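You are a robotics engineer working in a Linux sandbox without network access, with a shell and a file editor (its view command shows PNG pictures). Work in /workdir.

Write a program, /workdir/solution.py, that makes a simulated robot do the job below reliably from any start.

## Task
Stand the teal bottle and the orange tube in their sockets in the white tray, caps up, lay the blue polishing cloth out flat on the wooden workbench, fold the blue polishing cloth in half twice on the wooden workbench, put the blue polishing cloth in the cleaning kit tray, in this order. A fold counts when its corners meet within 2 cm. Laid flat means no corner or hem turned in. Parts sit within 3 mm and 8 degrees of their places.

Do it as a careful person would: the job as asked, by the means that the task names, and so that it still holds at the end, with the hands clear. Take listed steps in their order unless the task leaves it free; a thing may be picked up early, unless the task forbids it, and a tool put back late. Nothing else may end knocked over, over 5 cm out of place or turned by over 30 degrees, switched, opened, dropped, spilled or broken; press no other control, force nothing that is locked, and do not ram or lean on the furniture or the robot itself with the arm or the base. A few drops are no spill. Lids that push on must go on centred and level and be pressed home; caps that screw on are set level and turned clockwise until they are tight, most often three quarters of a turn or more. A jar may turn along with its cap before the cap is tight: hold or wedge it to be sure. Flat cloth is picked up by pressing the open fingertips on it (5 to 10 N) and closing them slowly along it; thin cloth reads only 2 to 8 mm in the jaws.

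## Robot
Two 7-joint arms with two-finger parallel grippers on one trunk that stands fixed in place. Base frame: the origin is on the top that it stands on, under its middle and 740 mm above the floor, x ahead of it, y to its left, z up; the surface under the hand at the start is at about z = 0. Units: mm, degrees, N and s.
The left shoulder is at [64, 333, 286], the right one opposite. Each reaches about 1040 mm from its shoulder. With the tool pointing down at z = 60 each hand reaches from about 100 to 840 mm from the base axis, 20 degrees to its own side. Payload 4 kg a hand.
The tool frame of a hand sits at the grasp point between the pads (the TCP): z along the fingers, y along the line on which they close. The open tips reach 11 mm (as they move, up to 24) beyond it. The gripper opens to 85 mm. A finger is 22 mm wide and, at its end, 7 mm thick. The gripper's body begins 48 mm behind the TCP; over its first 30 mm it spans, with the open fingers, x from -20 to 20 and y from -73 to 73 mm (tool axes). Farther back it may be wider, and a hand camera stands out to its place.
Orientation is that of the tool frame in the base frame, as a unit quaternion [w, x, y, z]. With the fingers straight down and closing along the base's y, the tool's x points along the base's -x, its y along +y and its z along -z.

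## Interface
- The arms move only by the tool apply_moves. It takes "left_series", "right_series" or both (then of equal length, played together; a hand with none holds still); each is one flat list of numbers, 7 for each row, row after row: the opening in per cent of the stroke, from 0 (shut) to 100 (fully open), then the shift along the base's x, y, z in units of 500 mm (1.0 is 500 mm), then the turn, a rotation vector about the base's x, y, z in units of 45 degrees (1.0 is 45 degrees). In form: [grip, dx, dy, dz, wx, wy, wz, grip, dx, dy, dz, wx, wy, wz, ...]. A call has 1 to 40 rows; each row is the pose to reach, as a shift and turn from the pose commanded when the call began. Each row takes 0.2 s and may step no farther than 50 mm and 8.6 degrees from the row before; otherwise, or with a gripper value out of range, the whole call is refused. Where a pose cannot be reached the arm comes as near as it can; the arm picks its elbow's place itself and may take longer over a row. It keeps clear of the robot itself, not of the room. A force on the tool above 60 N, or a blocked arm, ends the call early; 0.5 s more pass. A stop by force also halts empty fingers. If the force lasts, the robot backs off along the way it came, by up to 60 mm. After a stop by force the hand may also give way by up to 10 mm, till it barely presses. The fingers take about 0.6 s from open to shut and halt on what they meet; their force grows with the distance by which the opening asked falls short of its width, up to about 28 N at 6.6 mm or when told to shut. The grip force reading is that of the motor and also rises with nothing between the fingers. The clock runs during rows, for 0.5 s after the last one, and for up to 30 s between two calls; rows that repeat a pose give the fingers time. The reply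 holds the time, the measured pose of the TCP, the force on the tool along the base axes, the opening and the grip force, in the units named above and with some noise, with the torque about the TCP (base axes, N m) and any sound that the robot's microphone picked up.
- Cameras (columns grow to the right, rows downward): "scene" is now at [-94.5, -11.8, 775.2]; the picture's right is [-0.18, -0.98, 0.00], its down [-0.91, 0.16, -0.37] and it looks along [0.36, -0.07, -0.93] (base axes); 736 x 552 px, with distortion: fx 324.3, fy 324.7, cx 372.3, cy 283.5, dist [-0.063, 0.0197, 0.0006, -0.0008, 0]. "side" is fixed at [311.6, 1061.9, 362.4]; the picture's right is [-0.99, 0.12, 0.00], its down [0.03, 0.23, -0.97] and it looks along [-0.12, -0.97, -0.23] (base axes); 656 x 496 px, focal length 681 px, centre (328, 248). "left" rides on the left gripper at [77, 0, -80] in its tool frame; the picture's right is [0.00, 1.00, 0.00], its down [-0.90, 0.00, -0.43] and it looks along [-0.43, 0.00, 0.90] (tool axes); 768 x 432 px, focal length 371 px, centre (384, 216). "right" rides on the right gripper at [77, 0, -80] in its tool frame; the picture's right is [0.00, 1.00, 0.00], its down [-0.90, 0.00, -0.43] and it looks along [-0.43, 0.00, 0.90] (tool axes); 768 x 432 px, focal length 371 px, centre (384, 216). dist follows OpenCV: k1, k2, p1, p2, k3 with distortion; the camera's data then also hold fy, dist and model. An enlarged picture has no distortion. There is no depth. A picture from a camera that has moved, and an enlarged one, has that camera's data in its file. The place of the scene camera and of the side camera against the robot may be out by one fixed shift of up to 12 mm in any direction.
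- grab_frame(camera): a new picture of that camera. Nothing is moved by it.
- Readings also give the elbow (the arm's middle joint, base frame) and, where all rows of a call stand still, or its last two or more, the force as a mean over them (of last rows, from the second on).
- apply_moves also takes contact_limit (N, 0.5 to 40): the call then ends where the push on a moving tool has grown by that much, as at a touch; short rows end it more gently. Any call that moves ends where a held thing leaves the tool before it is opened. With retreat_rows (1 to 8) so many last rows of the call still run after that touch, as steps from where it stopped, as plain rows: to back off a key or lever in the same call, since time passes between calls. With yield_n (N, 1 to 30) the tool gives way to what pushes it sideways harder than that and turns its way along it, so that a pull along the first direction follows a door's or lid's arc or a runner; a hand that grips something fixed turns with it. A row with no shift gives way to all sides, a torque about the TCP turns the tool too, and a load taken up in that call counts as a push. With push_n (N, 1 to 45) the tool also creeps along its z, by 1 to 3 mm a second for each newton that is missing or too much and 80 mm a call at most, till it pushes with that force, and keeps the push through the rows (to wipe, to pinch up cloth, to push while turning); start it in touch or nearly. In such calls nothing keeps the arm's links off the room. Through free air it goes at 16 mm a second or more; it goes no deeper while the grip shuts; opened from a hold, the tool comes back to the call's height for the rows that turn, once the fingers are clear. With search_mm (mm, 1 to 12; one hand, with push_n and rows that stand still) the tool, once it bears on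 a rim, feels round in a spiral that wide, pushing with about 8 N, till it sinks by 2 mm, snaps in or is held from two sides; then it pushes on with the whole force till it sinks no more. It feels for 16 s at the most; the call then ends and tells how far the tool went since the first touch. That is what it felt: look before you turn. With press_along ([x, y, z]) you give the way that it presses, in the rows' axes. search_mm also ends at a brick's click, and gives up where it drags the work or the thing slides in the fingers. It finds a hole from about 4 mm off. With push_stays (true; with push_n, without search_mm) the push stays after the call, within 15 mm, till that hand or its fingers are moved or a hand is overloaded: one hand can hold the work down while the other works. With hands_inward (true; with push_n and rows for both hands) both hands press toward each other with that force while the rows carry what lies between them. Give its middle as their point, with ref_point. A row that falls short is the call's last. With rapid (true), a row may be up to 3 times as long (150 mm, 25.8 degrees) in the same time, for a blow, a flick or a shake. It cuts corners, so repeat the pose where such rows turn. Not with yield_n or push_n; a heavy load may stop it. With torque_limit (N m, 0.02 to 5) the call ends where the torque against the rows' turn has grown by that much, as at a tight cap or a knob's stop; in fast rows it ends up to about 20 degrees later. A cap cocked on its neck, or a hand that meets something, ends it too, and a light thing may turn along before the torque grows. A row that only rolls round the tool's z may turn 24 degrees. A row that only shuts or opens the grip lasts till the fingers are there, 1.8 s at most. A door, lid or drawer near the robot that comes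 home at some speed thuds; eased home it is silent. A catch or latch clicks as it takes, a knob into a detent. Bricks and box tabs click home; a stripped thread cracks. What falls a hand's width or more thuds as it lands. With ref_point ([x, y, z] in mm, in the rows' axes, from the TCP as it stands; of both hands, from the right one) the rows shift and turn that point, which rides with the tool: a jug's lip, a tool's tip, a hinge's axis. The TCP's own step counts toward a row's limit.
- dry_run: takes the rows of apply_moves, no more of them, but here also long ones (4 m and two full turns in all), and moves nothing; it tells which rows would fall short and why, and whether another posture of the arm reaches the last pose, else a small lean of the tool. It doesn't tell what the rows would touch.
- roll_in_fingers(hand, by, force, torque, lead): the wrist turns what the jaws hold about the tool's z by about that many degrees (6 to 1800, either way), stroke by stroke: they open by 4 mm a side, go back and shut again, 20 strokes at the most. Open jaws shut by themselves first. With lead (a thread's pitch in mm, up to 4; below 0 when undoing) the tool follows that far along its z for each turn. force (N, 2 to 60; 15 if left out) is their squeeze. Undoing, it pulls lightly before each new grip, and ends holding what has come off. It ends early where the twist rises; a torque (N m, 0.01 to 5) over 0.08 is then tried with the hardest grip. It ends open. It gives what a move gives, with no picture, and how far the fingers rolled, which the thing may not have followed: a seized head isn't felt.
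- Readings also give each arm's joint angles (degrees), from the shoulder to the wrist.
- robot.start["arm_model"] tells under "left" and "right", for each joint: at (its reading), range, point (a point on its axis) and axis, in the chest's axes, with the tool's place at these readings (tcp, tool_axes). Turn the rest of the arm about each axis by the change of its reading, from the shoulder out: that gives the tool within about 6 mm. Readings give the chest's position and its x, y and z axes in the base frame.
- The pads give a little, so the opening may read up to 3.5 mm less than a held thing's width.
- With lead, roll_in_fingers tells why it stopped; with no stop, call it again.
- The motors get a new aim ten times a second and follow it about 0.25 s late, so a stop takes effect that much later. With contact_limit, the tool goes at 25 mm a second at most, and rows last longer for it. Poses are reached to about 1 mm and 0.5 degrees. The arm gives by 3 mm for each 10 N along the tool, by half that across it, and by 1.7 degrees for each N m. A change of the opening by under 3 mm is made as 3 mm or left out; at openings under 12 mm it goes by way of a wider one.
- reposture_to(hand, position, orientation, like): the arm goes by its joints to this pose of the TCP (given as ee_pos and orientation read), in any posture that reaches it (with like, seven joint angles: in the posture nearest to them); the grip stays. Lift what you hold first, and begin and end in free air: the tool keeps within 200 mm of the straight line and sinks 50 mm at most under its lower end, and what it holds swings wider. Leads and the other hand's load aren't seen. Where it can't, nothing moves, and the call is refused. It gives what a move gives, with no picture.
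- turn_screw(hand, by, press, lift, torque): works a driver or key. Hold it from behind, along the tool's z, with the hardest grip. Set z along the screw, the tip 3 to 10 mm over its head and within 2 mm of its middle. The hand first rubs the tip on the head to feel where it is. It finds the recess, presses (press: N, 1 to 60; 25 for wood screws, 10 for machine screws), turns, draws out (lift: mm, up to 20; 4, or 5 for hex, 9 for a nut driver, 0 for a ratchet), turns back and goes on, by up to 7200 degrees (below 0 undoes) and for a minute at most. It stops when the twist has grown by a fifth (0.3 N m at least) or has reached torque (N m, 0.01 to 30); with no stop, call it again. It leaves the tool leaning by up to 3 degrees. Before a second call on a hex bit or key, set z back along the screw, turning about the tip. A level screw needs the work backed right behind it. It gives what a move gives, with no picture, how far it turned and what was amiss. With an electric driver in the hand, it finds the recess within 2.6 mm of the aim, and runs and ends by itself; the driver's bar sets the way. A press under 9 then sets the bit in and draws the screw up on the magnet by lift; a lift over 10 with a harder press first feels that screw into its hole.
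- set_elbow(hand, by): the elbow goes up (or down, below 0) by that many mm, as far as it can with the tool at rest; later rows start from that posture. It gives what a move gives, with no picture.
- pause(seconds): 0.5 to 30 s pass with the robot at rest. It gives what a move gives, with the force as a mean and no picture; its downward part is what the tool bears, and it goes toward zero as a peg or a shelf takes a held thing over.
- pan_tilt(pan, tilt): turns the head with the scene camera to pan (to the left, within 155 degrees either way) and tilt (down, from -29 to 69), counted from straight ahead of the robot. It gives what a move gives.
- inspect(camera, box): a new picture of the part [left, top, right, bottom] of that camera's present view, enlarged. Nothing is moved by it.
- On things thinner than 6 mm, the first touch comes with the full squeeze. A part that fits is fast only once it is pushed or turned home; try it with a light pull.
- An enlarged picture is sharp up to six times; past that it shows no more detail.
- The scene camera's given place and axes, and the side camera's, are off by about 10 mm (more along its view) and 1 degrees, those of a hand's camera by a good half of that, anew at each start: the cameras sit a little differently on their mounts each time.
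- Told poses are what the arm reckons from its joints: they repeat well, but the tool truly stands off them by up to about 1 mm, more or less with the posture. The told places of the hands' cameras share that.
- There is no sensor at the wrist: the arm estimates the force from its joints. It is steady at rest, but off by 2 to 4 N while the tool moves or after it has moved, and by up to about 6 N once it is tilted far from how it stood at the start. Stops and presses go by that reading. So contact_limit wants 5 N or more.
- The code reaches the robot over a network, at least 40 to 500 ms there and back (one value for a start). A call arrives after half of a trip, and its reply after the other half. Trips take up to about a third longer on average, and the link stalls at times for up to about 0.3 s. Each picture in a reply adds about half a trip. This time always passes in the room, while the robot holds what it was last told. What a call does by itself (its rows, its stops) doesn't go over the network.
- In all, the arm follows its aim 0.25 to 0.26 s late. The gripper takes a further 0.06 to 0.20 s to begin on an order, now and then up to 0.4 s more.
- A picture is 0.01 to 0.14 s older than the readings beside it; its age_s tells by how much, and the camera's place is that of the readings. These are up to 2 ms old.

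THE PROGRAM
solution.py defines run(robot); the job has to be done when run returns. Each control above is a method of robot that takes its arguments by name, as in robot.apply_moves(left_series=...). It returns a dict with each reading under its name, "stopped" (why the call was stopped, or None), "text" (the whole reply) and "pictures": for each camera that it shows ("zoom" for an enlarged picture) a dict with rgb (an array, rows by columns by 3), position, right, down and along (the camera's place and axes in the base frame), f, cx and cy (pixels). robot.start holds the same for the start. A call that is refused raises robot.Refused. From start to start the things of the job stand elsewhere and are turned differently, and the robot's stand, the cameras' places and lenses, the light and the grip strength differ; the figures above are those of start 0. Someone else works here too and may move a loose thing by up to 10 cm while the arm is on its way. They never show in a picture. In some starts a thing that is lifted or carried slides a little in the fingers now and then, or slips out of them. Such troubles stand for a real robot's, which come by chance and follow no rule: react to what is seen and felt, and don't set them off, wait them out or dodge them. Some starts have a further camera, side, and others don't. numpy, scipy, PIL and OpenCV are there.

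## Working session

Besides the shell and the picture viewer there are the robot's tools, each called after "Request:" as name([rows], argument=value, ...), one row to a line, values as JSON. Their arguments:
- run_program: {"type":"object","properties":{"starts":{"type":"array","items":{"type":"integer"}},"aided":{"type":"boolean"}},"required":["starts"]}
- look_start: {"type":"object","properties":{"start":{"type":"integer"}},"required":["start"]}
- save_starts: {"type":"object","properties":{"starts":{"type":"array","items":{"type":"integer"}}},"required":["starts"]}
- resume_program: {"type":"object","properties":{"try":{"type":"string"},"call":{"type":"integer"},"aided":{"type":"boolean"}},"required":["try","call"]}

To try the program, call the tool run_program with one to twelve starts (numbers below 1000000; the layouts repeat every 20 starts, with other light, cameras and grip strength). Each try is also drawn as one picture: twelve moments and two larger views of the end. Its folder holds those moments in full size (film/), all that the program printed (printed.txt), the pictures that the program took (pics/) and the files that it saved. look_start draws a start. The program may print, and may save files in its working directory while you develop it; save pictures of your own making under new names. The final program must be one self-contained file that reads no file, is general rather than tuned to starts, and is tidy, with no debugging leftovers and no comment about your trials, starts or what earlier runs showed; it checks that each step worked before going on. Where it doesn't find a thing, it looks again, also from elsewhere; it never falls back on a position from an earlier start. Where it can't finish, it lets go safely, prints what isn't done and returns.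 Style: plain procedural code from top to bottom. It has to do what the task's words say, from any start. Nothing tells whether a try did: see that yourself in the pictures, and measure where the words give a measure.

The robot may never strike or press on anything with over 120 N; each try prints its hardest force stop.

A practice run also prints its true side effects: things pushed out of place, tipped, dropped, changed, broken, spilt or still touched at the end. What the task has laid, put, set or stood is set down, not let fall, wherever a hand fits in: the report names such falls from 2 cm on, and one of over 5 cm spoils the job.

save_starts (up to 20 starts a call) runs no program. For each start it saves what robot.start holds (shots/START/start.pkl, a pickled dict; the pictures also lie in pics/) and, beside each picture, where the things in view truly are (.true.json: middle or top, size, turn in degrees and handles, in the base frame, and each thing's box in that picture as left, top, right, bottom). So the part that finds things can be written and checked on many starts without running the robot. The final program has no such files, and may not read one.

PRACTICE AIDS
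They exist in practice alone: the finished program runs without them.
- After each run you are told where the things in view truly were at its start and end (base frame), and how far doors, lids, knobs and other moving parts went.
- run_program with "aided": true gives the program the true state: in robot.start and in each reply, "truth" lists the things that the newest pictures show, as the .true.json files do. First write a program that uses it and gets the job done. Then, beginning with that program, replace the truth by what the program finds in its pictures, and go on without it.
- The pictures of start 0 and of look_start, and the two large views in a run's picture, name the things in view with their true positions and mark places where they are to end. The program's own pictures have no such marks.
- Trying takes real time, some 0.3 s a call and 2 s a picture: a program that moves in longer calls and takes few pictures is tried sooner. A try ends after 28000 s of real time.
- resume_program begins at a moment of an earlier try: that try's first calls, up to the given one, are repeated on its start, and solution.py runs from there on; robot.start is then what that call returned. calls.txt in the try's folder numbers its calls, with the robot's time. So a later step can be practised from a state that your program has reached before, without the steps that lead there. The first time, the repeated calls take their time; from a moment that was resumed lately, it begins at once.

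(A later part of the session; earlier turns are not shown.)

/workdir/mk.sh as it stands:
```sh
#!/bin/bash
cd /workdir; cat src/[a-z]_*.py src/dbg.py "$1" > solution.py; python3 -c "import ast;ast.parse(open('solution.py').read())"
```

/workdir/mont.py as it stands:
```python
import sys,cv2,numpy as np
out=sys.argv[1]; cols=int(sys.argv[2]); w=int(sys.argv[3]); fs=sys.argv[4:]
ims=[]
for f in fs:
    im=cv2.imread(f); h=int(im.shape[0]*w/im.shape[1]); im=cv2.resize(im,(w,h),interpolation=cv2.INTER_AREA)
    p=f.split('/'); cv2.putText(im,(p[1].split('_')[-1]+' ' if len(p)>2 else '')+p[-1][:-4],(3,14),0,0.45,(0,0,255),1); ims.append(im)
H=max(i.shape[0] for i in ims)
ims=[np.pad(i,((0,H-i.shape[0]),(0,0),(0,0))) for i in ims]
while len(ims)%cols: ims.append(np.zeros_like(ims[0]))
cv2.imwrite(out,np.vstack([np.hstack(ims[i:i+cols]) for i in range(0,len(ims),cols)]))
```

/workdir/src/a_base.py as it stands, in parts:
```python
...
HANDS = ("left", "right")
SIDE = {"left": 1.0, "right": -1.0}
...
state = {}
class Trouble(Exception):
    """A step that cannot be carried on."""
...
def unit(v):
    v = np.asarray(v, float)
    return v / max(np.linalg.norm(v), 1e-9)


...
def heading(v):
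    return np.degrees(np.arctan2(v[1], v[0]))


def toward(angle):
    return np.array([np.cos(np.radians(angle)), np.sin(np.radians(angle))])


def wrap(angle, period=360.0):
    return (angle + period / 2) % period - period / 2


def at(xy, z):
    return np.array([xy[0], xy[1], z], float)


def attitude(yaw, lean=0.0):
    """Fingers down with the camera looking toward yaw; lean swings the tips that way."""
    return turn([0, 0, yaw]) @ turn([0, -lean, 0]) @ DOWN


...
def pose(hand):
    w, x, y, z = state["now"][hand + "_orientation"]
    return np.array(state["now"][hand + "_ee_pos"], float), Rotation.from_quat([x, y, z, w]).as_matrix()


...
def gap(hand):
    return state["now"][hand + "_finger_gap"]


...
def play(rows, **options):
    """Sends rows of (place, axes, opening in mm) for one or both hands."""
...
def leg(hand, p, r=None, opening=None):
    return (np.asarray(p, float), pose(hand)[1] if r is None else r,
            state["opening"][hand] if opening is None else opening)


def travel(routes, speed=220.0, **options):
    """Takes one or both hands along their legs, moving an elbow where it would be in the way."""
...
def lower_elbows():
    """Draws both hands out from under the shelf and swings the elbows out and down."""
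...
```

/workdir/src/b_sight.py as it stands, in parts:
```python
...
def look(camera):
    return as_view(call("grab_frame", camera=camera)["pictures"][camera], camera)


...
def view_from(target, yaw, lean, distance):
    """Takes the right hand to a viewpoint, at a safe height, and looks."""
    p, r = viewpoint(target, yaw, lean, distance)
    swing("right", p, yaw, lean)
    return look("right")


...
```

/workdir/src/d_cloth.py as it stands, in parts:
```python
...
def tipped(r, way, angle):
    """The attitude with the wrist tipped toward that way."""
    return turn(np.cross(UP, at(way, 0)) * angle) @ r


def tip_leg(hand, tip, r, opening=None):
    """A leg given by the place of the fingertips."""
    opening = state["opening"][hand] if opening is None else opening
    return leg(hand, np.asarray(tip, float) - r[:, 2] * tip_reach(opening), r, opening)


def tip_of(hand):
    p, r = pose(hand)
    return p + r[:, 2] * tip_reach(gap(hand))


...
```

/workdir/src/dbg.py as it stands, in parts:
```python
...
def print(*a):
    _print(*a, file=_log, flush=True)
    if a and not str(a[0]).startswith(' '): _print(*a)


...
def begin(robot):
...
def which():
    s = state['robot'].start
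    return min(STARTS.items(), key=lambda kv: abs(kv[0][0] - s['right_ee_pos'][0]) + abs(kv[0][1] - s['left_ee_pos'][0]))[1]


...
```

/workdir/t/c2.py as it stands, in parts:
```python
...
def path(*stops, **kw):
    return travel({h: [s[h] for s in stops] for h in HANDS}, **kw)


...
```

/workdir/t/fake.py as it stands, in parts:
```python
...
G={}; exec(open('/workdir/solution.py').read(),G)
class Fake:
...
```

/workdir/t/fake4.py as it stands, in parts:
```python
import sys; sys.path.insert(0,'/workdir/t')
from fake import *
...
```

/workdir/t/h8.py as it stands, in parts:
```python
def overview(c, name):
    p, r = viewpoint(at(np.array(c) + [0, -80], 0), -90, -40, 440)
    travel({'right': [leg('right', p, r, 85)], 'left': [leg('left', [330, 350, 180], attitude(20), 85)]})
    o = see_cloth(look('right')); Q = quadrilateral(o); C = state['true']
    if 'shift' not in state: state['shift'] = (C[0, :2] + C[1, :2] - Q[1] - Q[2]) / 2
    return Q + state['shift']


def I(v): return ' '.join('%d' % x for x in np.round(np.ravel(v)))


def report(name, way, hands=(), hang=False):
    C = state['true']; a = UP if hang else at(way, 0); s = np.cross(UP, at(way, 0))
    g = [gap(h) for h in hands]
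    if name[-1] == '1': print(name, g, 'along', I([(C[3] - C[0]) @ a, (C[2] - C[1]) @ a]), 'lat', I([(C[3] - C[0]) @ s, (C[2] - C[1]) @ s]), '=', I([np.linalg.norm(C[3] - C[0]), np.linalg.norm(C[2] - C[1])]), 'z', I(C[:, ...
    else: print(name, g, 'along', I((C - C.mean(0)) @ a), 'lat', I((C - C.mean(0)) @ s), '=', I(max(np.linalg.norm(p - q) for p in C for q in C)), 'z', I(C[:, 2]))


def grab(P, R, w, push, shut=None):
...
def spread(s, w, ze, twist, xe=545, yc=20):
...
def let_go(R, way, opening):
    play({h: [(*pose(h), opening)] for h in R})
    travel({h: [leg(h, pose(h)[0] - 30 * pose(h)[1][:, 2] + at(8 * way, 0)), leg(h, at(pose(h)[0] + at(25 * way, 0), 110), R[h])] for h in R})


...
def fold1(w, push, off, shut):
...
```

View /workdir/v/a.png

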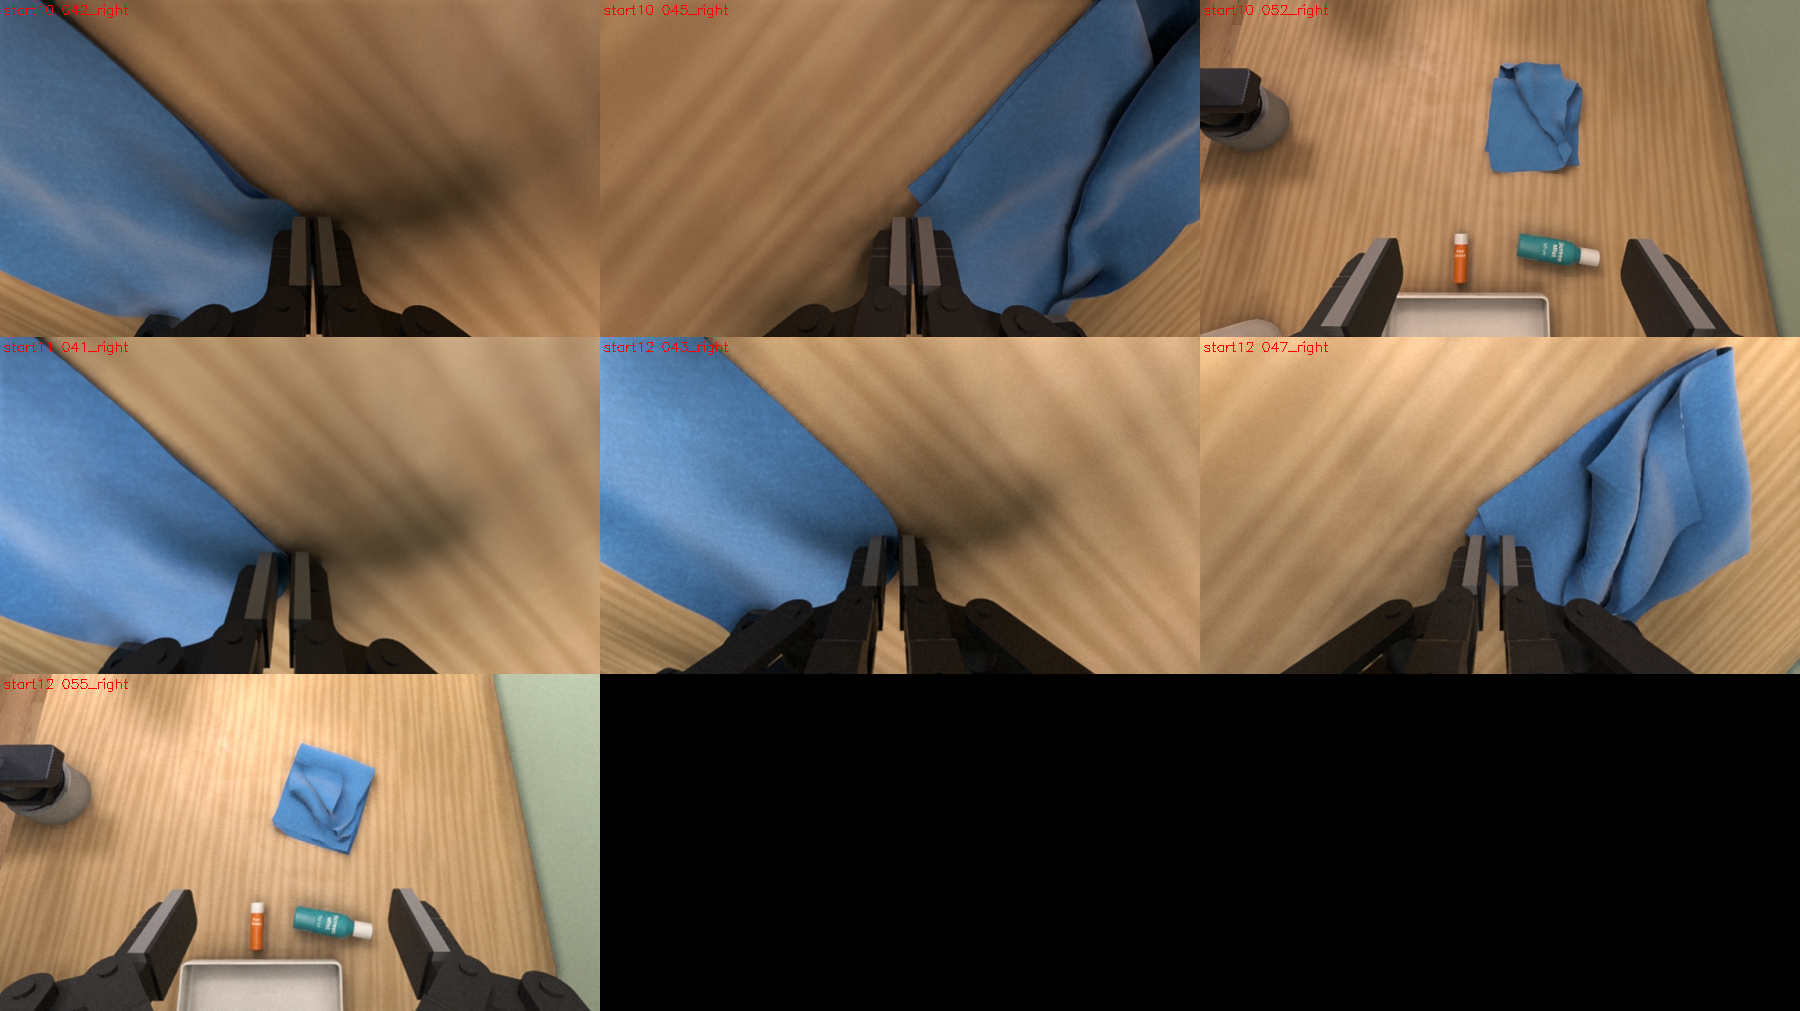

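```bash
cd /workdir && cat > t/b10.py <<'E'
def carry(P, R, way, target, short, tilt, zend, name):
    """flip: P pinch spots; target() gives the two end points of the corners"""
    def L(h, E, s, z, a): return tip_leg(h, at(P[h] + s * (E[h] - P[h]), z), tipped(R[h], way, a))
    look('scene'); T = target(); E = {h: T[h] - short * way for h in P}
    if travel({h: [L(h, E, *k) for k in ((.04, 30, 0), (.2, 70, 0), (.45, 90, tilt * .4))] for h in P}, speed=130): raise Trouble('slip')
    C0 = state['true']; look('right'); T2 = target(); E = {h: T2[h] - short * way for h in P}
    print(' apex', I([T2[h] - T[h] for h in P]))
    if travel({h: [L(h, E, *k) for k in ((.7, 74, tilt * .8), (.9, 38, tilt), (1, zend, tilt))] for h in P}, speed=120): raise Trouble('slip')
    look('right'); report('laid' + name, way, list(P))
    play({h: [(*pose(h), 30)] for h in P})
    travel({h: [leg(h, pose(h)[0] - 35 * pose(h)[1][:, 2] + at(10 * way, 0)), leg(h, at(pose(h)[0] + at(15 * way, 0), 110), R[h])] for h in P})


def fold1c(D, off, tilt, short):
    C = state['true'][:, :2]
    al = heading(C[0] - C[1]) - 90; u = toward(al + 90); way = toward(al); w = D + off
    R = {'left': attitude(al + 90), 'right': attitude(al - 90)}
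    P = {h: C[i] - SIDE[h] * 13 * u + (D - w / 2) * way for h, i in (('left', 0), ('right', 1))}
    grab(P, R, w, 8)
    def target():
        C = state['true'][:, :2]; m = (C[2] + C[3]) / 2; v = unit(C[3] - C[2]); half = np.linalg.norm(P['left'] - P['right']) / 2 - 1
        return {h: m + SIDE[h] * half * v for h in HANDS}
    carry(P, R, way, target, short, tilt, 8, '1')
    Q = overview((450, 20), 'fold1'); report('fold1', way)
    return Q


def fold2c(Q, end, D, off, tilt, short, side=15, push=9):
    C = state['true'][:, :2]
    mov, sta = ((1, 2), (0, 3)) if end == 'R' else ((0, 3), (1, 2))
    way = unit(C[list(sta)].sum(0) - C[list(mov)].sum(0)); n = toward(heading(way * np.sign(way[1])) - 90); al = heading(n)
    far = (C.mean(0) - Q.mean(0)) @ n > 0
    ch, kh = ('left', 'right') if far else ('right', 'left'); out = n if far else -n
    k0, k1 = (Q[2], Q[1]) if far else (Q[3], Q[0])
    if end == 'L': k0, k1 = k1, k0
    R = {'right': attitude(al, 6), 'left': attitude(al + 180, 6)}; w = D + off
    lip = min(C[i] @ way for i in mov); inner = min(C[i] @ out for i in mov)
    P = {ch: (lip + D - w / 2) * way + (inner - side) * out, kh: k0 + (D - w / 2) * way + 18 * out}
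    lat = np.mean([C[i] @ out for i in mov]) - P[ch] @ out; apart = (P[ch] - P[kh]) @ out
    travel({'left': [leg('left', [450, 250, 150], attitude(150))], 'right': [leg('right', [330, -60, 170], attitude(-20))]})
    C0 = state['true']; grab(P, R, w, push); look('right'); print(end, 'held', gap(ch), gap(kh), 'moved', I((state['true'] - C0)[:, :2] @ way), 'z', I(state['true'][:, 2]))
    drift = (state['true'] - C0)[list(sta), :2].mean(0)
    def target():
        m = state['true'][list(sta), :2].mean(0) - lat * out
        k = m - apart * out
        return {ch: m, kh: k + way * ((k1 + drift - k) @ way)}
    carry(P, R, way, target, short, tilt, 15, '2')
    travel({'left': [leg('left', [450, 300, 150], attitude(110))]})
    Q = overview((Q.mean(0)[0], 20), 'fold2'); report('fold2', way); state['way2'] = way
    return Q


def to_tray2(Q, kind, inset, w, shut, centre):
    C0 = state['true']; S = C0[:, :2].mean(0); way2 = state['way2']
    if max(np.linalg.norm(p - q) for p in C0 for q in C0) > 50: return
    i = int(np.argmax(np.linalg.norm(Q - S, axis=1))); O = Q[i]
    M, K = sorted((Q[i - 1], Q[(i + 1) % 4]), key=lambda p: p @ way2)
    a, b = {'O': (O, O), 'M': (O, M), 'K': (O, K)}[kind]
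    lead = unit((a + b) / 2 - Q.mean(0)); way = unit([1, -1]) if kind == 'O' else np.array([1., 0])
    spin = wrap(heading(way) - heading(lead))
    yaw = min((heading(lead) + 90 + k * 180 for k in (-2, -1, 0, 1)), key=lambda y: max(abs(y + 50), abs(y + spin + 50)))
    grab({'right': (a + b) / 2 - inset * lead}, {'right': attitude(yaw)}, w, 9, {'right': shut})
    R = attitude(yaw + spin); e = (205 if kind == 'O' else 145) / 2 + 10 - inset; hz = 175 if kind == 'O' else 135
    def L(x, z, a): return tip_leg('right', at(centre + x * way, z), tipped(R, way, a))
    if travel({'right': [tip_leg('right', at(tip_of('right'), hz + 35), pose('right')[1]), tip_leg('right', at((tip_of('right')[:2] + centre - 150 * way) / 2, hz + 50), attitude(yaw + spin / 2)), L(-150, hz + 40, 22), L(-140, hz, 25)]}, speed=140): raise Trouble('slip')
    look('right')
    travel({'right': [L(-70, hz * .8, 22), L(e - 45, 58, 15), L(e, 16, 12)]}, speed=110)
    let_go({'right': R}, way * .3, w * .6)
    view_from(at(centre, 0), -60, -20, 330)
    C = state['true'][:, :2]; c, s = toward(-spin); C = (C - C.mean(0)) @ np.array([[c, s], [-s, c]]) + S
    state['true'] = np.c_[C, state['true'][:, 2]]; report('tray' + kind, way2)


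ORDER = [0, 1, 2, 4, 5, 6, 7, 8, 9, 10, 11, 12]


def run(robot):
    begin(robot)
    i = ORDER.index(which())
    v = (((40, 8, 15, 30), (46, 8, 15, 30), (44, -4, 8, 30), None)[i % 4],
         (('R', 44, 8, 20, 30), ('R', 50, 8, 20, 30), ('R', 56, 8, 20, 30), ('R', 48, 8, 20, 30), ('L', 50, 8, 20, 30), ('L', 44, 20, 20, 30), ('R', 48, -5, 20, 30), ('L', 56, 8, 20, 30),
          ('R', 62, 8, 20, 36), ('L', 50, -5, 20, 30), ('R', 50, 25, 20, 30), ('R', 56, 16, 20, 30))[i],
         (('M', 50, 80, 11), ('O', 42, 70, 8), ('K', 50, 80, 11))[i % 3])
    print('V', v)
    lower_elbows()
    try:
        state['xf'] = 450
        spread(7, 54, 24, 25)
        Q = fold1c(*v[0]) if v[0] else fold1(68, 9, (0, 0), 0)
        Q = fold2c(Q, *v[1])
        to_tray2(Q, *v[2], np.array([340., -353]))
    except Trouble as e:
        print('TROUBLE', e)
E
cat t/h8.py t/b10.py > t/s10.py; ./mk.sh t/s10.py
cat > t/fake5.py <<'E'
import sys; sys.path.insert(0,'/workdir/t')
from fake import *
def sq(x0,x1,y0,y1): return np.array([[x1,y1],[x0,y1],[x0,y0],[x1,y0]],float)
k=int(sys.argv[1]); i=G['ORDER'].index(k); L=i in (4,5,7,9)
x0,x1,xc=(335,480,335) if i%4==3 else (395,540,540)
y0,y1,yc=(-85,60,-85) if L else (10,155,155)
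Qs=[sq(280,570,-112,175),sq(x0,x1,-110,180),sq(x0,x1,y0,y1)]
Ts=[[[296,189,0],[281,-99,0],[563,-111,0],[573,156,0]],[[xc,180,8],[xc,-110,8],[xc,-110,12],[xc,180,4]],[[xc,yc,0]]*4]
G['see_cloth']=lambda v:0
f=Fake(k,[[[296,162,13],[351,89,1],[385,-76,1],[431,176,1]]]*2)
def quad(o):
    f.truths=[Ts.pop(0)]; G['state']['true']=np.array(f.truths[0],float); return Qs.pop(0)
G['quadrilateral']=quad
G['state']['shift']=0
G['run'](f)
E
cd /tmp && for k in 0 1 2 4 5 6 7 8 9 10 11 12; do python3 /workdir/t/fake5.py $k 2>&1 | tail -1 | cut -c1-80; grep "^  t" log.txt | tail -1 | cut -c1-100; done
```

```text
TROUBLE an arm has no way to its next pose
  t57 l p[549 154  31] g30.0 F[0 0 0] el383 r p[ 539 -106   31] g30.0 F[0 0 0] el369 
TROUBLE an arm has no way to its next pose
  t57 l p[549 154  31] g30.0 F[0 0 0] el382 r p[ 539 -106   31] g30.0 F[0 0 0] el368 
TROUBLE an arm has no way to its next pose
  t106 r p[445  82 194] g11.0 F[0 0 0] el512 
trayM [] along 0 0 0 0 lat 0 0 0 0 = 0 z 0 0 0 0
  t114 r p[ 347 -364  227] g85.0 F[0 0 0] el336 
TROUBLE an arm has no way to its next pose
  t57 l p[549 154  31] g30.0 F[0 0 0] el383 r p[ 539 -106   31] g30.0 F[0 0 0] el369 
TROUBLE an arm has no way to its next pose
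  t57 l p[549 154  31] g30.0 F[0 0 0] el382 r p[ 539 -106   31] g30.0 F[0 0 0] el369 
trayM [] along 0 0 0 0 lat 0 0 0 0 = 0 z 0 0 0 0
  t117 r p[ 347 -364  227] g85.0 F[0 0 0] el359 
trayO [] along 0 0 0 0 lat 0 0 0 0 = 0 z 0 0 0 0
  t112 r p[ 347 -364  227] g85.0 F[0 0 0] el359 
TROUBLE an arm has no way to its next pose
  t57 l p[549 154  31] g30.0 F[0 0 0] el383 r p[ 539 -106   31] g30.0 F[0 0 0] el369 
TROUBLE an arm has no way to its next pose
  t57 l p[549 154  31] g30.0 F[0 0 0] el382 r p[ 539 -106   31] g30.0 F[0 0 0] el369 
trayO [] along 0 0 0 0 lat 0 0 0 0 = 0 z 0 0 0 0
  t111 r p[ 347 -364  227] g85.0 F[0 0 0] el470 
trayK [] along 0 0 0 0 lat 0 0 0 0 = 0 z 0 0 0 0
  t110 r p[ 347 -364  227] g85.0 F[0 0 0] el348 
```

```bash
cd /workdir && sed -i 's/^ORDER = /WALL = 675\nORDER = /' t/b10.py && sed -i 's/tip_leg(.right., at((tip_of(.right.)\[:2\] + centre - 150 \* way) \/ 2, hz + 50)/tip_leg("right", at((tip_of("right")[:2] + centre - 150 * way) \/ 2, hz + 35)/' t/b10.py && cat t/h8.py t/b10.py > t/s10.py; ./mk.sh t/s10.py; cd /tmp && for k in 0 1 2 4 5 6 7 8 9 10 11 12; do python3 /workdir/t/fake5.py $k 2>&1 | tail -1 | cut -c1-40; grep "^  t" log.txt | tail -1 | cut -c1-100; done
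```

```text
trayM [] along 0 0 0 0 lat 0 0 0 0 = 0 z
  t117 r p[ 347 -364  227] g85.0 F[0 0 0] el362 
trayO [] along 0 0 0 0 lat 0 0 0 0 = 0 z
  t109 r p[ 347 -364  227] g85.0 F[0 0 0] el472 
TROUBLE an arm has no way to its next po
  t106 r p[445  82 194] g11.0 F[0 0 0] el512 
trayM [] along 0 0 0 0 lat 0 0 0 0 = 0 z
  t114 r p[ 347 -364  227] g85.0 F[0 0 0] el340 
TROUBLE an arm has no way to its next po
  t79 l p[527 -88  37] g30.0 F[0 0 0] el339 r p[411 -88  37] g30.0 F[0 0 0] el343 
TROUBLE an arm has no way to its next po
  t79 l p[527 -88  37] g30.0 F[0 0 0] el339 r p[411 -88  37] g30.0 F[0 0 0] el343 
trayM [] along 0 0 0 0 lat 0 0 0 0 = 0 z
  t110 r p[ 347 -364  227] g85.0 F[0 0 0] el336 
trayO [] along 0 0 0 0 lat 0 0 0 0 = 0 z
  t110 r p[ 347 -364  227] g85.0 F[0 0 0] el357 
TROUBLE an arm has no way to its next po
  t102 r p[445  82 144] g11.0 F[0 0 0] el547 
TROUBLE an arm has no way to its next po
  t78 l p[527 -88  37] g30.0 F[0 0 0] el338 r p[411 -88  37] g30.0 F[0 0 0] el342 
trayO [] along 0 0 0 0 lat 0 0 0 0 = 0 z
  t109 r p[ 347 -364  227] g85.0 F[0 0 0] el470 
trayK [] along 0 0 0 0 lat 0 0 0 0 = 0 z
  t110 r p[ 347 -364  227] g85.0 F[0 0 0] el350 
```

```bash
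cd /workdir && sed -i "s/spread(7, 54, 24, 25)$/spread(7, 54, 24, 25, yc=65 if v[1][0] == 'L' and v[0] else 20)/" t/b10.py && cat t/h8.py t/b10.py > t/s10.py; ./mk.sh t/s10.py; sed -i 's/^G\[.see_cloth.\]/if L and i%4!=3: Qs=[q+[0,45] for q in Qs]; Ts=[np.array(t)+[0,45,0] for t in Ts]\n&/' t/fake5.py; echo 'print({h:np.round(G["joints"](h)).tolist() for h in G["HANDS"]})' >> t/fake5.py; cd /tmp && for k in 2 5 6 9 10; do python3 /workdir/t/fake5.py $k 2>&1 | tail -2 | cut -c1-140; tail -5 log.txt | cut -c1-100; done
```

```text
TROUBLE an arm has no way to its next pose
{'left': [-50.0, 75.0, -123.0, 126.0, 58.0, 106.0, 75.0], 'right': [18.0, 58.0, -73.0, 69.0, 54.0, 88.0, -171.0]}
  t101 r p[445  82  20] g11.0 F[0 0 0] el486 
  t103 r p[445  82 169] g11.0 F[0 0 0] el552 
  elbow right -50 1 27
  t106 r p[445  82 194] g11.0 F[0 0 0] el512 
TROUBLE an arm has no way to its next pose
trayO [] along 0 0 0 0 lat 0 0 0 0 = 0 z 0 0 0 0
{'left': [-55.0, 69.0, -117.0, 126.0, 57.0, 97.0, 81.0], 'right': [-61.0, 77.0, -121.0, 109.0, 47.0, 103.0, 58.0]}
  t109 r p[ 393 -406   40] g42.0 F[0 0 0] el380 
  t111 r p[ 399 -412  110] g42.0 F[0 0 0] el461 
  t114 r p[ 347 -364  227] g85.0 F[0 0 0] el387 
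  TRUTH [[540, -40, 0], [540, -40, 0], [540, -40, 0], [540, -40, 0]] open 0 top 0
trayO [] along 0 0 0 0 lat 0 0 0 0 = 0 z 0 0 0 0
TROUBLE an arm has no way to its next pose
{'left': [-55.0, 69.0, -117.0, 126.0, 57.0, 97.0, 81.0], 'right': [8.0, 85.0, -100.0, 84.0, 83.0, 100.0, 169.0]}
  TRUTH [[540, 225, 8], [540, -65, 8], [540, -65, 12], [540, 225, 4]] open 0 top 0
fold2 [] along 0 0 0 0 lat 0 0 0 0 = 0 z 0 0 0 0
  t90 r p[453 -41 157] g80.0 F[0 0 0] el350 
  t93 r p[446  23  83] g80.0 F[0 0 0] el330 
TROUBLE an arm has no way to its next pose
TROUBLE an arm has no way to its next pose
{'left': [-50.0, 74.0, -122.0, 126.0, 57.0, 105.0, 75.0], 'right': [23.0, 52.0, -50.0, 73.0, 39.0, 72.0, -164.0]}
  elbow right 100 4 4
  t98 r p[445  82  20] g80.0 F[0 0 0] el491 
  t101 r p[445  82  20] g11.0 F[0 0 0] el491 
  t102 r p[445  82 144] g11.0 F[0 0 0] el547 
TROUBLE an arm has no way to its next pose
trayM [] along 0 0 0 0 lat 0 0 0 0 = 0 z 0 0 0 0
{'left': [-55.0, 69.0, -117.0, 126.0, 57.0, 97.0, 81.0], 'right': [-60.0, 79.0, -123.0, 109.0, 48.0, 106.0, 55.0]}
  t105 r p[ 378 -353   40] g48.0 F[0 0 0] el338 
  t106 r p[ 385 -353  110] g48.0 F[0 0 0] el402 
  t108 r p[ 347 -364  227] g85.0 F[0 0 0] el372 
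  TRUTH [[540, -40, 0], [540, -40, 0], [540, -40, 0], [540, -40, 0]] open 0 top 0
trayM [] along 0 0 0 0 lat 0 0 0 0 = 0 z 0 0 0 0
```

```bash
cd /workdir && python3 - <<'E'
s=open('t/b10.py').read()
s=s.replace("(('M', 50, 80, 11), ('O', 42, 70, 8), ('K', 50, 80, 11))[i % 3])","(('M', 50, 80, 11), ('O', 42, 70, 8), ('K', 50, 80, 11))[2 if i % 4 == 3 else i // 2 % 2])")
open('t/b10.py','w').write(s)
E
cat t/h8.py t/b10.py > t/s10.py; ./mk.sh t/s10.py; cd /tmp && for k in 0 1 2 4 5 6 7 8 9 10 11 12; do python3 /workdir/t/fake5.py $k 2>&1 | tail -2 | head -1 | cut -c1-40; done
```

```text
trayM [] along 0 0 0 0 lat 0 0 0 0 = 0 z
trayM [] along 0 0 0 0 lat 0 0 0 0 = 0 z
trayO [] along 0 0 0 0 lat 0 0 0 0 = 0 z
trayK [] along 0 0 0 0 lat 0 0 0 0 = 0 z
trayM [] along 0 0 0 0 lat 0 0 0 0 = 0 z
trayM [] along 0 0 0 0 lat 0 0 0 0 = 0 z
trayO [] along 0 0 0 0 lat 0 0 0 0 = 0 z
trayK [] along 0 0 0 0 lat 0 0 0 0 = 0 z
trayM [] along 0 0 0 0 lat 0 0 0 0 = 0 z
trayM [] along 0 0 0 0 lat 0 0 0 0 = 0 z
trayO [] along 0 0 0 0 lat 0 0 0 0 = 0 z
trayK [] along 0 0 0 0 lat 0 0 0 0 = 0 z
```

Request:
run_program(starts=[0,1,2,4], aided=true)

```text
start 0: the program ran to its end; ended at 133 s after 49 calls; force stops 0; side effects: none; picture: runs/026_start0/film.png
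truly, at the start (base frame, mm): teal mist bottle middle [478.0, -210.0, 16.0], turned -84.0 degrees; orange swab tube middle [330.0, -205.0, 9.0], turned 0.0 degrees; blue polishing cloth middle [364.0, 90.0, 16.0], its own corners [[296.0, 162.0, 13.0], [351.0, 89.0, 1.0], [385.0, -76.0, 1.0], [431.0, 176.0, 1.0]], 36% lying open; wooden workbench top [339.0, -135.0, 0.0], turned 90.0 degrees; cleaning kit tray top [340.0, -353.0, 4.0], turned 90.0 degrees; cleaning kit tray middle [340.0, -385.0, 15.0], turned -90.0 degrees
truly, at the end (base frame, mm): teal mist bottle middle [478.0, -210.0, 16.0], turned -84.0 degrees; orange swab tube middle [330.0, -205.0, 9.0], turned 0.0 degrees; blue polishing cloth middle [492.0, 64.0, 7.0], its own corners [[559.0, 119.0, 5.0], [551.0, 133.0, 15.0], [546.0, 115.0, 21.0], [559.0, 115.0, 1.0]], 23% lying open; wooden workbench top [339.0, -135.0, 0.0], turned 90.0 degrees; cleaning kit tray top [340.0, -353.0, 4.0], turned 90.0 degrees
V ((40, 8, 15, 30), ('R', 44, 8, 20, 30), ('M', 50, 80, 11))
flat 295 189 2 280 -101 7 564 -113 1 573 157 1 sides 280 290 284 270 shear 1.5
laid1 [1.7, 2.4] along 28 39 lat 6 -3 = 29 40 z 4 10 1 1
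fold1 [] along 13 22 lat 5 1 = 23 28 z 19 19 1 1
R held 3.7 2.7 moved -19 16 15 -19 z 19 22 19 1
laid2 [2.7, 2.7] along 17 -14 -16 14 lat -7 12 4 -10 = 49 z 12 34 31 1
fold2 [] along -2 12 -5 -5 lat -3 4 2 -3 = 23 z 2 15 18 1
TROUBLE slip

start 1: the program ran to its end; ended at 97 s after 39 calls; force stops 1, the hardest at 66 N; side effects: kit cloth is still touched; picture: runs/026_start1/film.png
truly, at the start (base frame, mm): teal mist bottle middle [441.0, -202.0, 16.0], turned -94.0 degrees; orange swab tube middle [330.0, -205.0, 9.0], turned 0.0 degrees; blue polishing cloth middle [364.0, 90.0, 16.0], its own corners [[296.0, 162.0, 13.0], [351.0, 89.0, 1.0], [385.0, -77.0, 1.0], [431.0, 175.0, 1.0]], 36% lying open; wooden workbench top [339.0, -135.0, 0.0], turned 90.0 degrees; cleaning kit tray top [340.0, -354.0, 4.0], turned 90.0 degrees; cleaning kit tray middle [340.0, -385.0, 15.0], turned -90.0 degrees
truly, at the end (base frame, mm): teal mist bottle middle [441.0, -202.0, 16.0], turned -94.0 degrees; orange swab tube middle [330.0, -205.0, 9.0], turned 0.0 degrees; blue polishing cloth middle [496.0, 52.0, 33.0], its own corners [[515.0, 135.0, 7.0], [520.0, 41.0, 79.0], [561.0, 28.0, 57.0], [553.0, 138.0, 1.0]], 23% lying open; wooden workbench top [339.0, -135.0, 0.0], turned 90.0 degrees; cleaning kit tray top [340.0, -354.0, 4.0], turned 90.0 degrees; cleaning kit tray middle [340.0, -385.0, 15.0], turned -90.0 degrees
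V ((46, 8, 15, 30), ('R', 50, 8, 20, 30), ('M', 50, 80, 11))
flat 295 188 1 284 -102 7 572 -113 1 572 160 1 sides 278 290 288 273 shear 1.8
laid1 [1.9, 2.4] along 42 37 lat 2 -1 = 42 38 z 3 8 1 1
fold1 [] along 40 47 lat 1 2 = 40 47 z 6 4 1 1
R held 2.7 3.2 moved -29 28 7 -26 z 7 1 1 1
TROUBLE slip

start 2: the program ran to its end; ended at 98 s after 38 calls; force stops 1, the hardest at 63 N; side effects: kit cloth is still touched; picture: runs/026_start2/film.png
truly, at the start (base frame, mm): teal mist bottle middle [444.0, -187.0, 16.0], turned -95.0 degrees; orange swab tube middle [330.0, -205.0, 9.0], turned 0.0 degrees; blue polishing cloth middle [364.0, 90.0, 16.0], its own corners [[296.0, 162.0, 13.0], [351.0, 89.0, 1.0], [385.0, -76.0, 1.0], [431.0, 176.0, 1.0]], 36% lying open; wooden workbench top [339.0, -135.0, 0.0], turned 90.0 degrees; cleaning kit tray top [340.0, -353.0, 4.0], turned 90.0 degrees; cleaning kit tray middle [340.0, -385.0, 15.0], turned -90.0 degrees
truly, at the end (base frame, mm): teal mist bottle middle [444.0, -187.0, 16.0], turned -95.0 degrees; orange swab tube middle [330.0, -205.0, 9.0], turned 0.0 degrees; blue polishing cloth middle [504.0, 55.0, 30.0], its own corners [[537.0, 140.0, 4.0], [539.0, 44.0, 106.0], [566.0, 37.0, 47.0], [577.0, 132.0, 1.0]], 23% lying open; wooden workbench top [339.0, -135.0, 0.0], turned 90.0 degrees; cleaning kit tray top [340.0, -353.0, 4.0], turned 90.0 degrees
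V ((44, -4, 8, 30), ('R', 56, 8, 20, 30), ('O', 42, 70, 8))
flat 292 186 2 281 -104 7 569 -112 1 569 156 1 sides 279 290 288 268 shear 1.7
laid1 [1.9, 1.7] along 42 47 lat -4 -9 = 42 49 z 2 9 1 1
fold1 [] along 43 44 lat -5 -6 = 44 49 z 3 22 1 1
R held 3.1 3.1 moved -31 12 11 -32 z 4 33 22 1
TROUBLE slip

start 4: the program ran to its end; ended at 145 s after 52 calls; force stops 0; side effects: none; picture: runs/026_start4/film.png
truly, at the start (base frame, mm): teal mist bottle middle [468.0, -188.0, 16.0], turned -97.0 degrees; orange swab tube middle [330.0, -205.0, 9.0], turned 0.0 degrees; blue polishing cloth middle [364.0, 90.0, 16.0], its own corners [[296.0, 162.0, 13.0], [351.0, 89.0, 1.0], [385.0, -76.0, 1.0], [431.0, 176.0, 1.0]], 36% lying open; wooden workbench top [339.0, -135.0, 0.0], turned 90.0 degrees; cleaning kit tray top [340.0, -353.0, 4.0], turned 90.0 degrees; cleaning kit tray middle [340.0, -385.0, 15.0], turned -90.0 degrees
truly, at the end (base frame, mm): teal mist bottle middle [468.0, -188.0, 16.0], turned -97.0 degrees; orange swab tube middle [287.0, -210.0, 9.0], turned -178.0 degrees; blue polishing cloth middle [283.0, -334.0, 20.0], its own corners [[176.0, -248.0, 2.0], [255.0, -234.0, 29.0], [332.0, -301.0, 36.0], [190.0, -347.0, 7.0]], 30% lying open; wooden workbench top [339.0, -135.0, 0.0], turned 90.0 degrees; cleaning kit tray top [340.0, -353.0, 4.0], turned 90.0 degrees; cleaning kit tray middle [340.0, -385.0, 15.0], turned -90.0 degrees; purple t-shirt middle [469.0, -717.0, 44.0], its own corners (two of the hem, then the upper outer ends) [[562.0, -709.0, 4.0], [458.0, -736.0, 2.0], [549.0, -589.0, 12.0], [537.0, -777.0, 1.0]], the middle of its top edge [358.0, -686.0, 4.0], 12% lying open
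V (None, ('R', 48, 8, 20, 30), ('K', 50, 80, 11))
flat 290 176 2 284 -112 6 569 -112 1 571 152 1 sides 282 288 285 264 shear 1.2
[4.7, 2.9]
fold1 [] along 4 6 lat -13 -6 = 14 9 z 8 9 12 4
R held 4.0 4.0 moved -22 16 20 -22 z 8 40 15 4
laid2 [3.6, 4.0] along 18 -6 -16 5 lat 11 -16 1 4 = 58 z 4 49 26 1
fold2 [] along 4 20 -15 -9 lat 8 -2 -7 1 = 42 z 2 1 24 1
trayK [] along 28 50 -9 -69 lat 65 -12 -95 41 = 168 z 2 29 36 7
```

```bash
cd /workdir; for k in 0 1 4; do grep -E "TRUTH|apex|limit|force" runs/026_start$k/log.txt | cut -c1-130 | tail -n +3 | head -9; echo; done; ls runs/026_start0/pics/*right.png runs/026_start4/pics/*right.png | grep -v 000_ > /tmp/l; python3 mont.py v/a.png 4 480 $(cat /tmp/l)
```

```text
  TRUTH [[308, 186, 1], [297, -98, 2], [541, -125, 1], [561, 156, 1]] open 0.89 top 18.0
  TRUTH [[407, 164, 81], [391, -110, 88], [550, -126, 1], [556, 154, 1]] open 0.61 top 102.0
 apex -5 -1 9 -2
  TRUTH [[525, 147, 4], [520, -125, 10], [559, -130, 1], [553, 152, 1]] open 0.51 top 30.0
  TRUTH [[545, 148, 19], [538, -131, 19], [560, -131, 1], [558, 152, 1]] open 0.51 top 19.0
  TRUTH [[544, 129, 19], [535, -115, 22], [542, -116, 19], [557, 133, 1]] open 0.45 top 34.0
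  TRUTH [[544, 129, 19], [535, -115, 22], [542, -116, 19], [557, 133, 1]] open 0.45 top 34.0
  TRUTH [[543, 131, 18], [535, -13, 105], [543, -14, 102], [557, 133, 1]] open 0.3 top 117.0
 apex 0 1 -1 0

  TRUTH [[300, 183, 1], [303, -99, 1], [551, -118, 1], [561, 165, 1]] open 0.86 top 26.0
  TRUTH [[405, 174, 72], [401, -108, 87], [551, -117, 1], [559, 165, 1]] open 0.57 top 103.0
 apex -2 1 0 0
  TRUTH [[515, 165, 3], [521, -115, 8], [558, -117, 1], [557, 165, 1]] open 0.47 top 23.0
  TRUTH [[519, 166, 6], [511, -118, 4], [558, -118, 1], [559, 165, 1]] open 0.48 top 15.0
  TRUTH [[514, 137, 7], [511, -90, 1], [555, -111, 1], [553, 139, 1]] open 0.4 top 30.0
  TRUTH [[514, 137, 7], [511, -90, 1], [555, -111, 1], [553, 139, 1]] open 0.4 top 30.0
  TRUTH [[515, 135, 7], [508, 6, 81], [551, -7, 60], [553, 138, 1]] open 0.25 top 109.0
 apex 0 -2 1 0

  TRUTH [[336, 174, 8], [331, -117, 9], [337, -123, 12], [340, 161, 4]] open 0.47 top 24.0
  TRUTH [[337, 152, 8], [355, -101, 40], [338, -103, 15], [342, 139, 4]] open 0.41 top 40.0
  TRUTH [[337, 152, 8], [355, -101, 40], [338, -103, 15], [342, 139, 4]] open 0.41 top 40.0
  TRUTH [[337, 152, 8], [357, 0, 122], [339, -5, 97], [342, 140, 4]] open 0.28 top 122.0
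 apex 0 0 0 0
  TRUTH [[333, 153, 4], [360, 129, 49], [343, 119, 26], [340, 140, 1]] open 0.22 top 49.0
  TRUTH [[333, 153, 2], [344, 169, 1], [348, 134, 24], [340, 140, 1]] open 0.23 top 32.0
  TRUTH [[202, -206, 2], [137, -335, 21], [158, -321, 114], [165, -308, 1]] open 0.23 top 163.0
  TRUTH [[176, -248, 2], [255, -234, 29], [332, -301, 36], [190, -347, 7]] open 0.3 top 52.0
```

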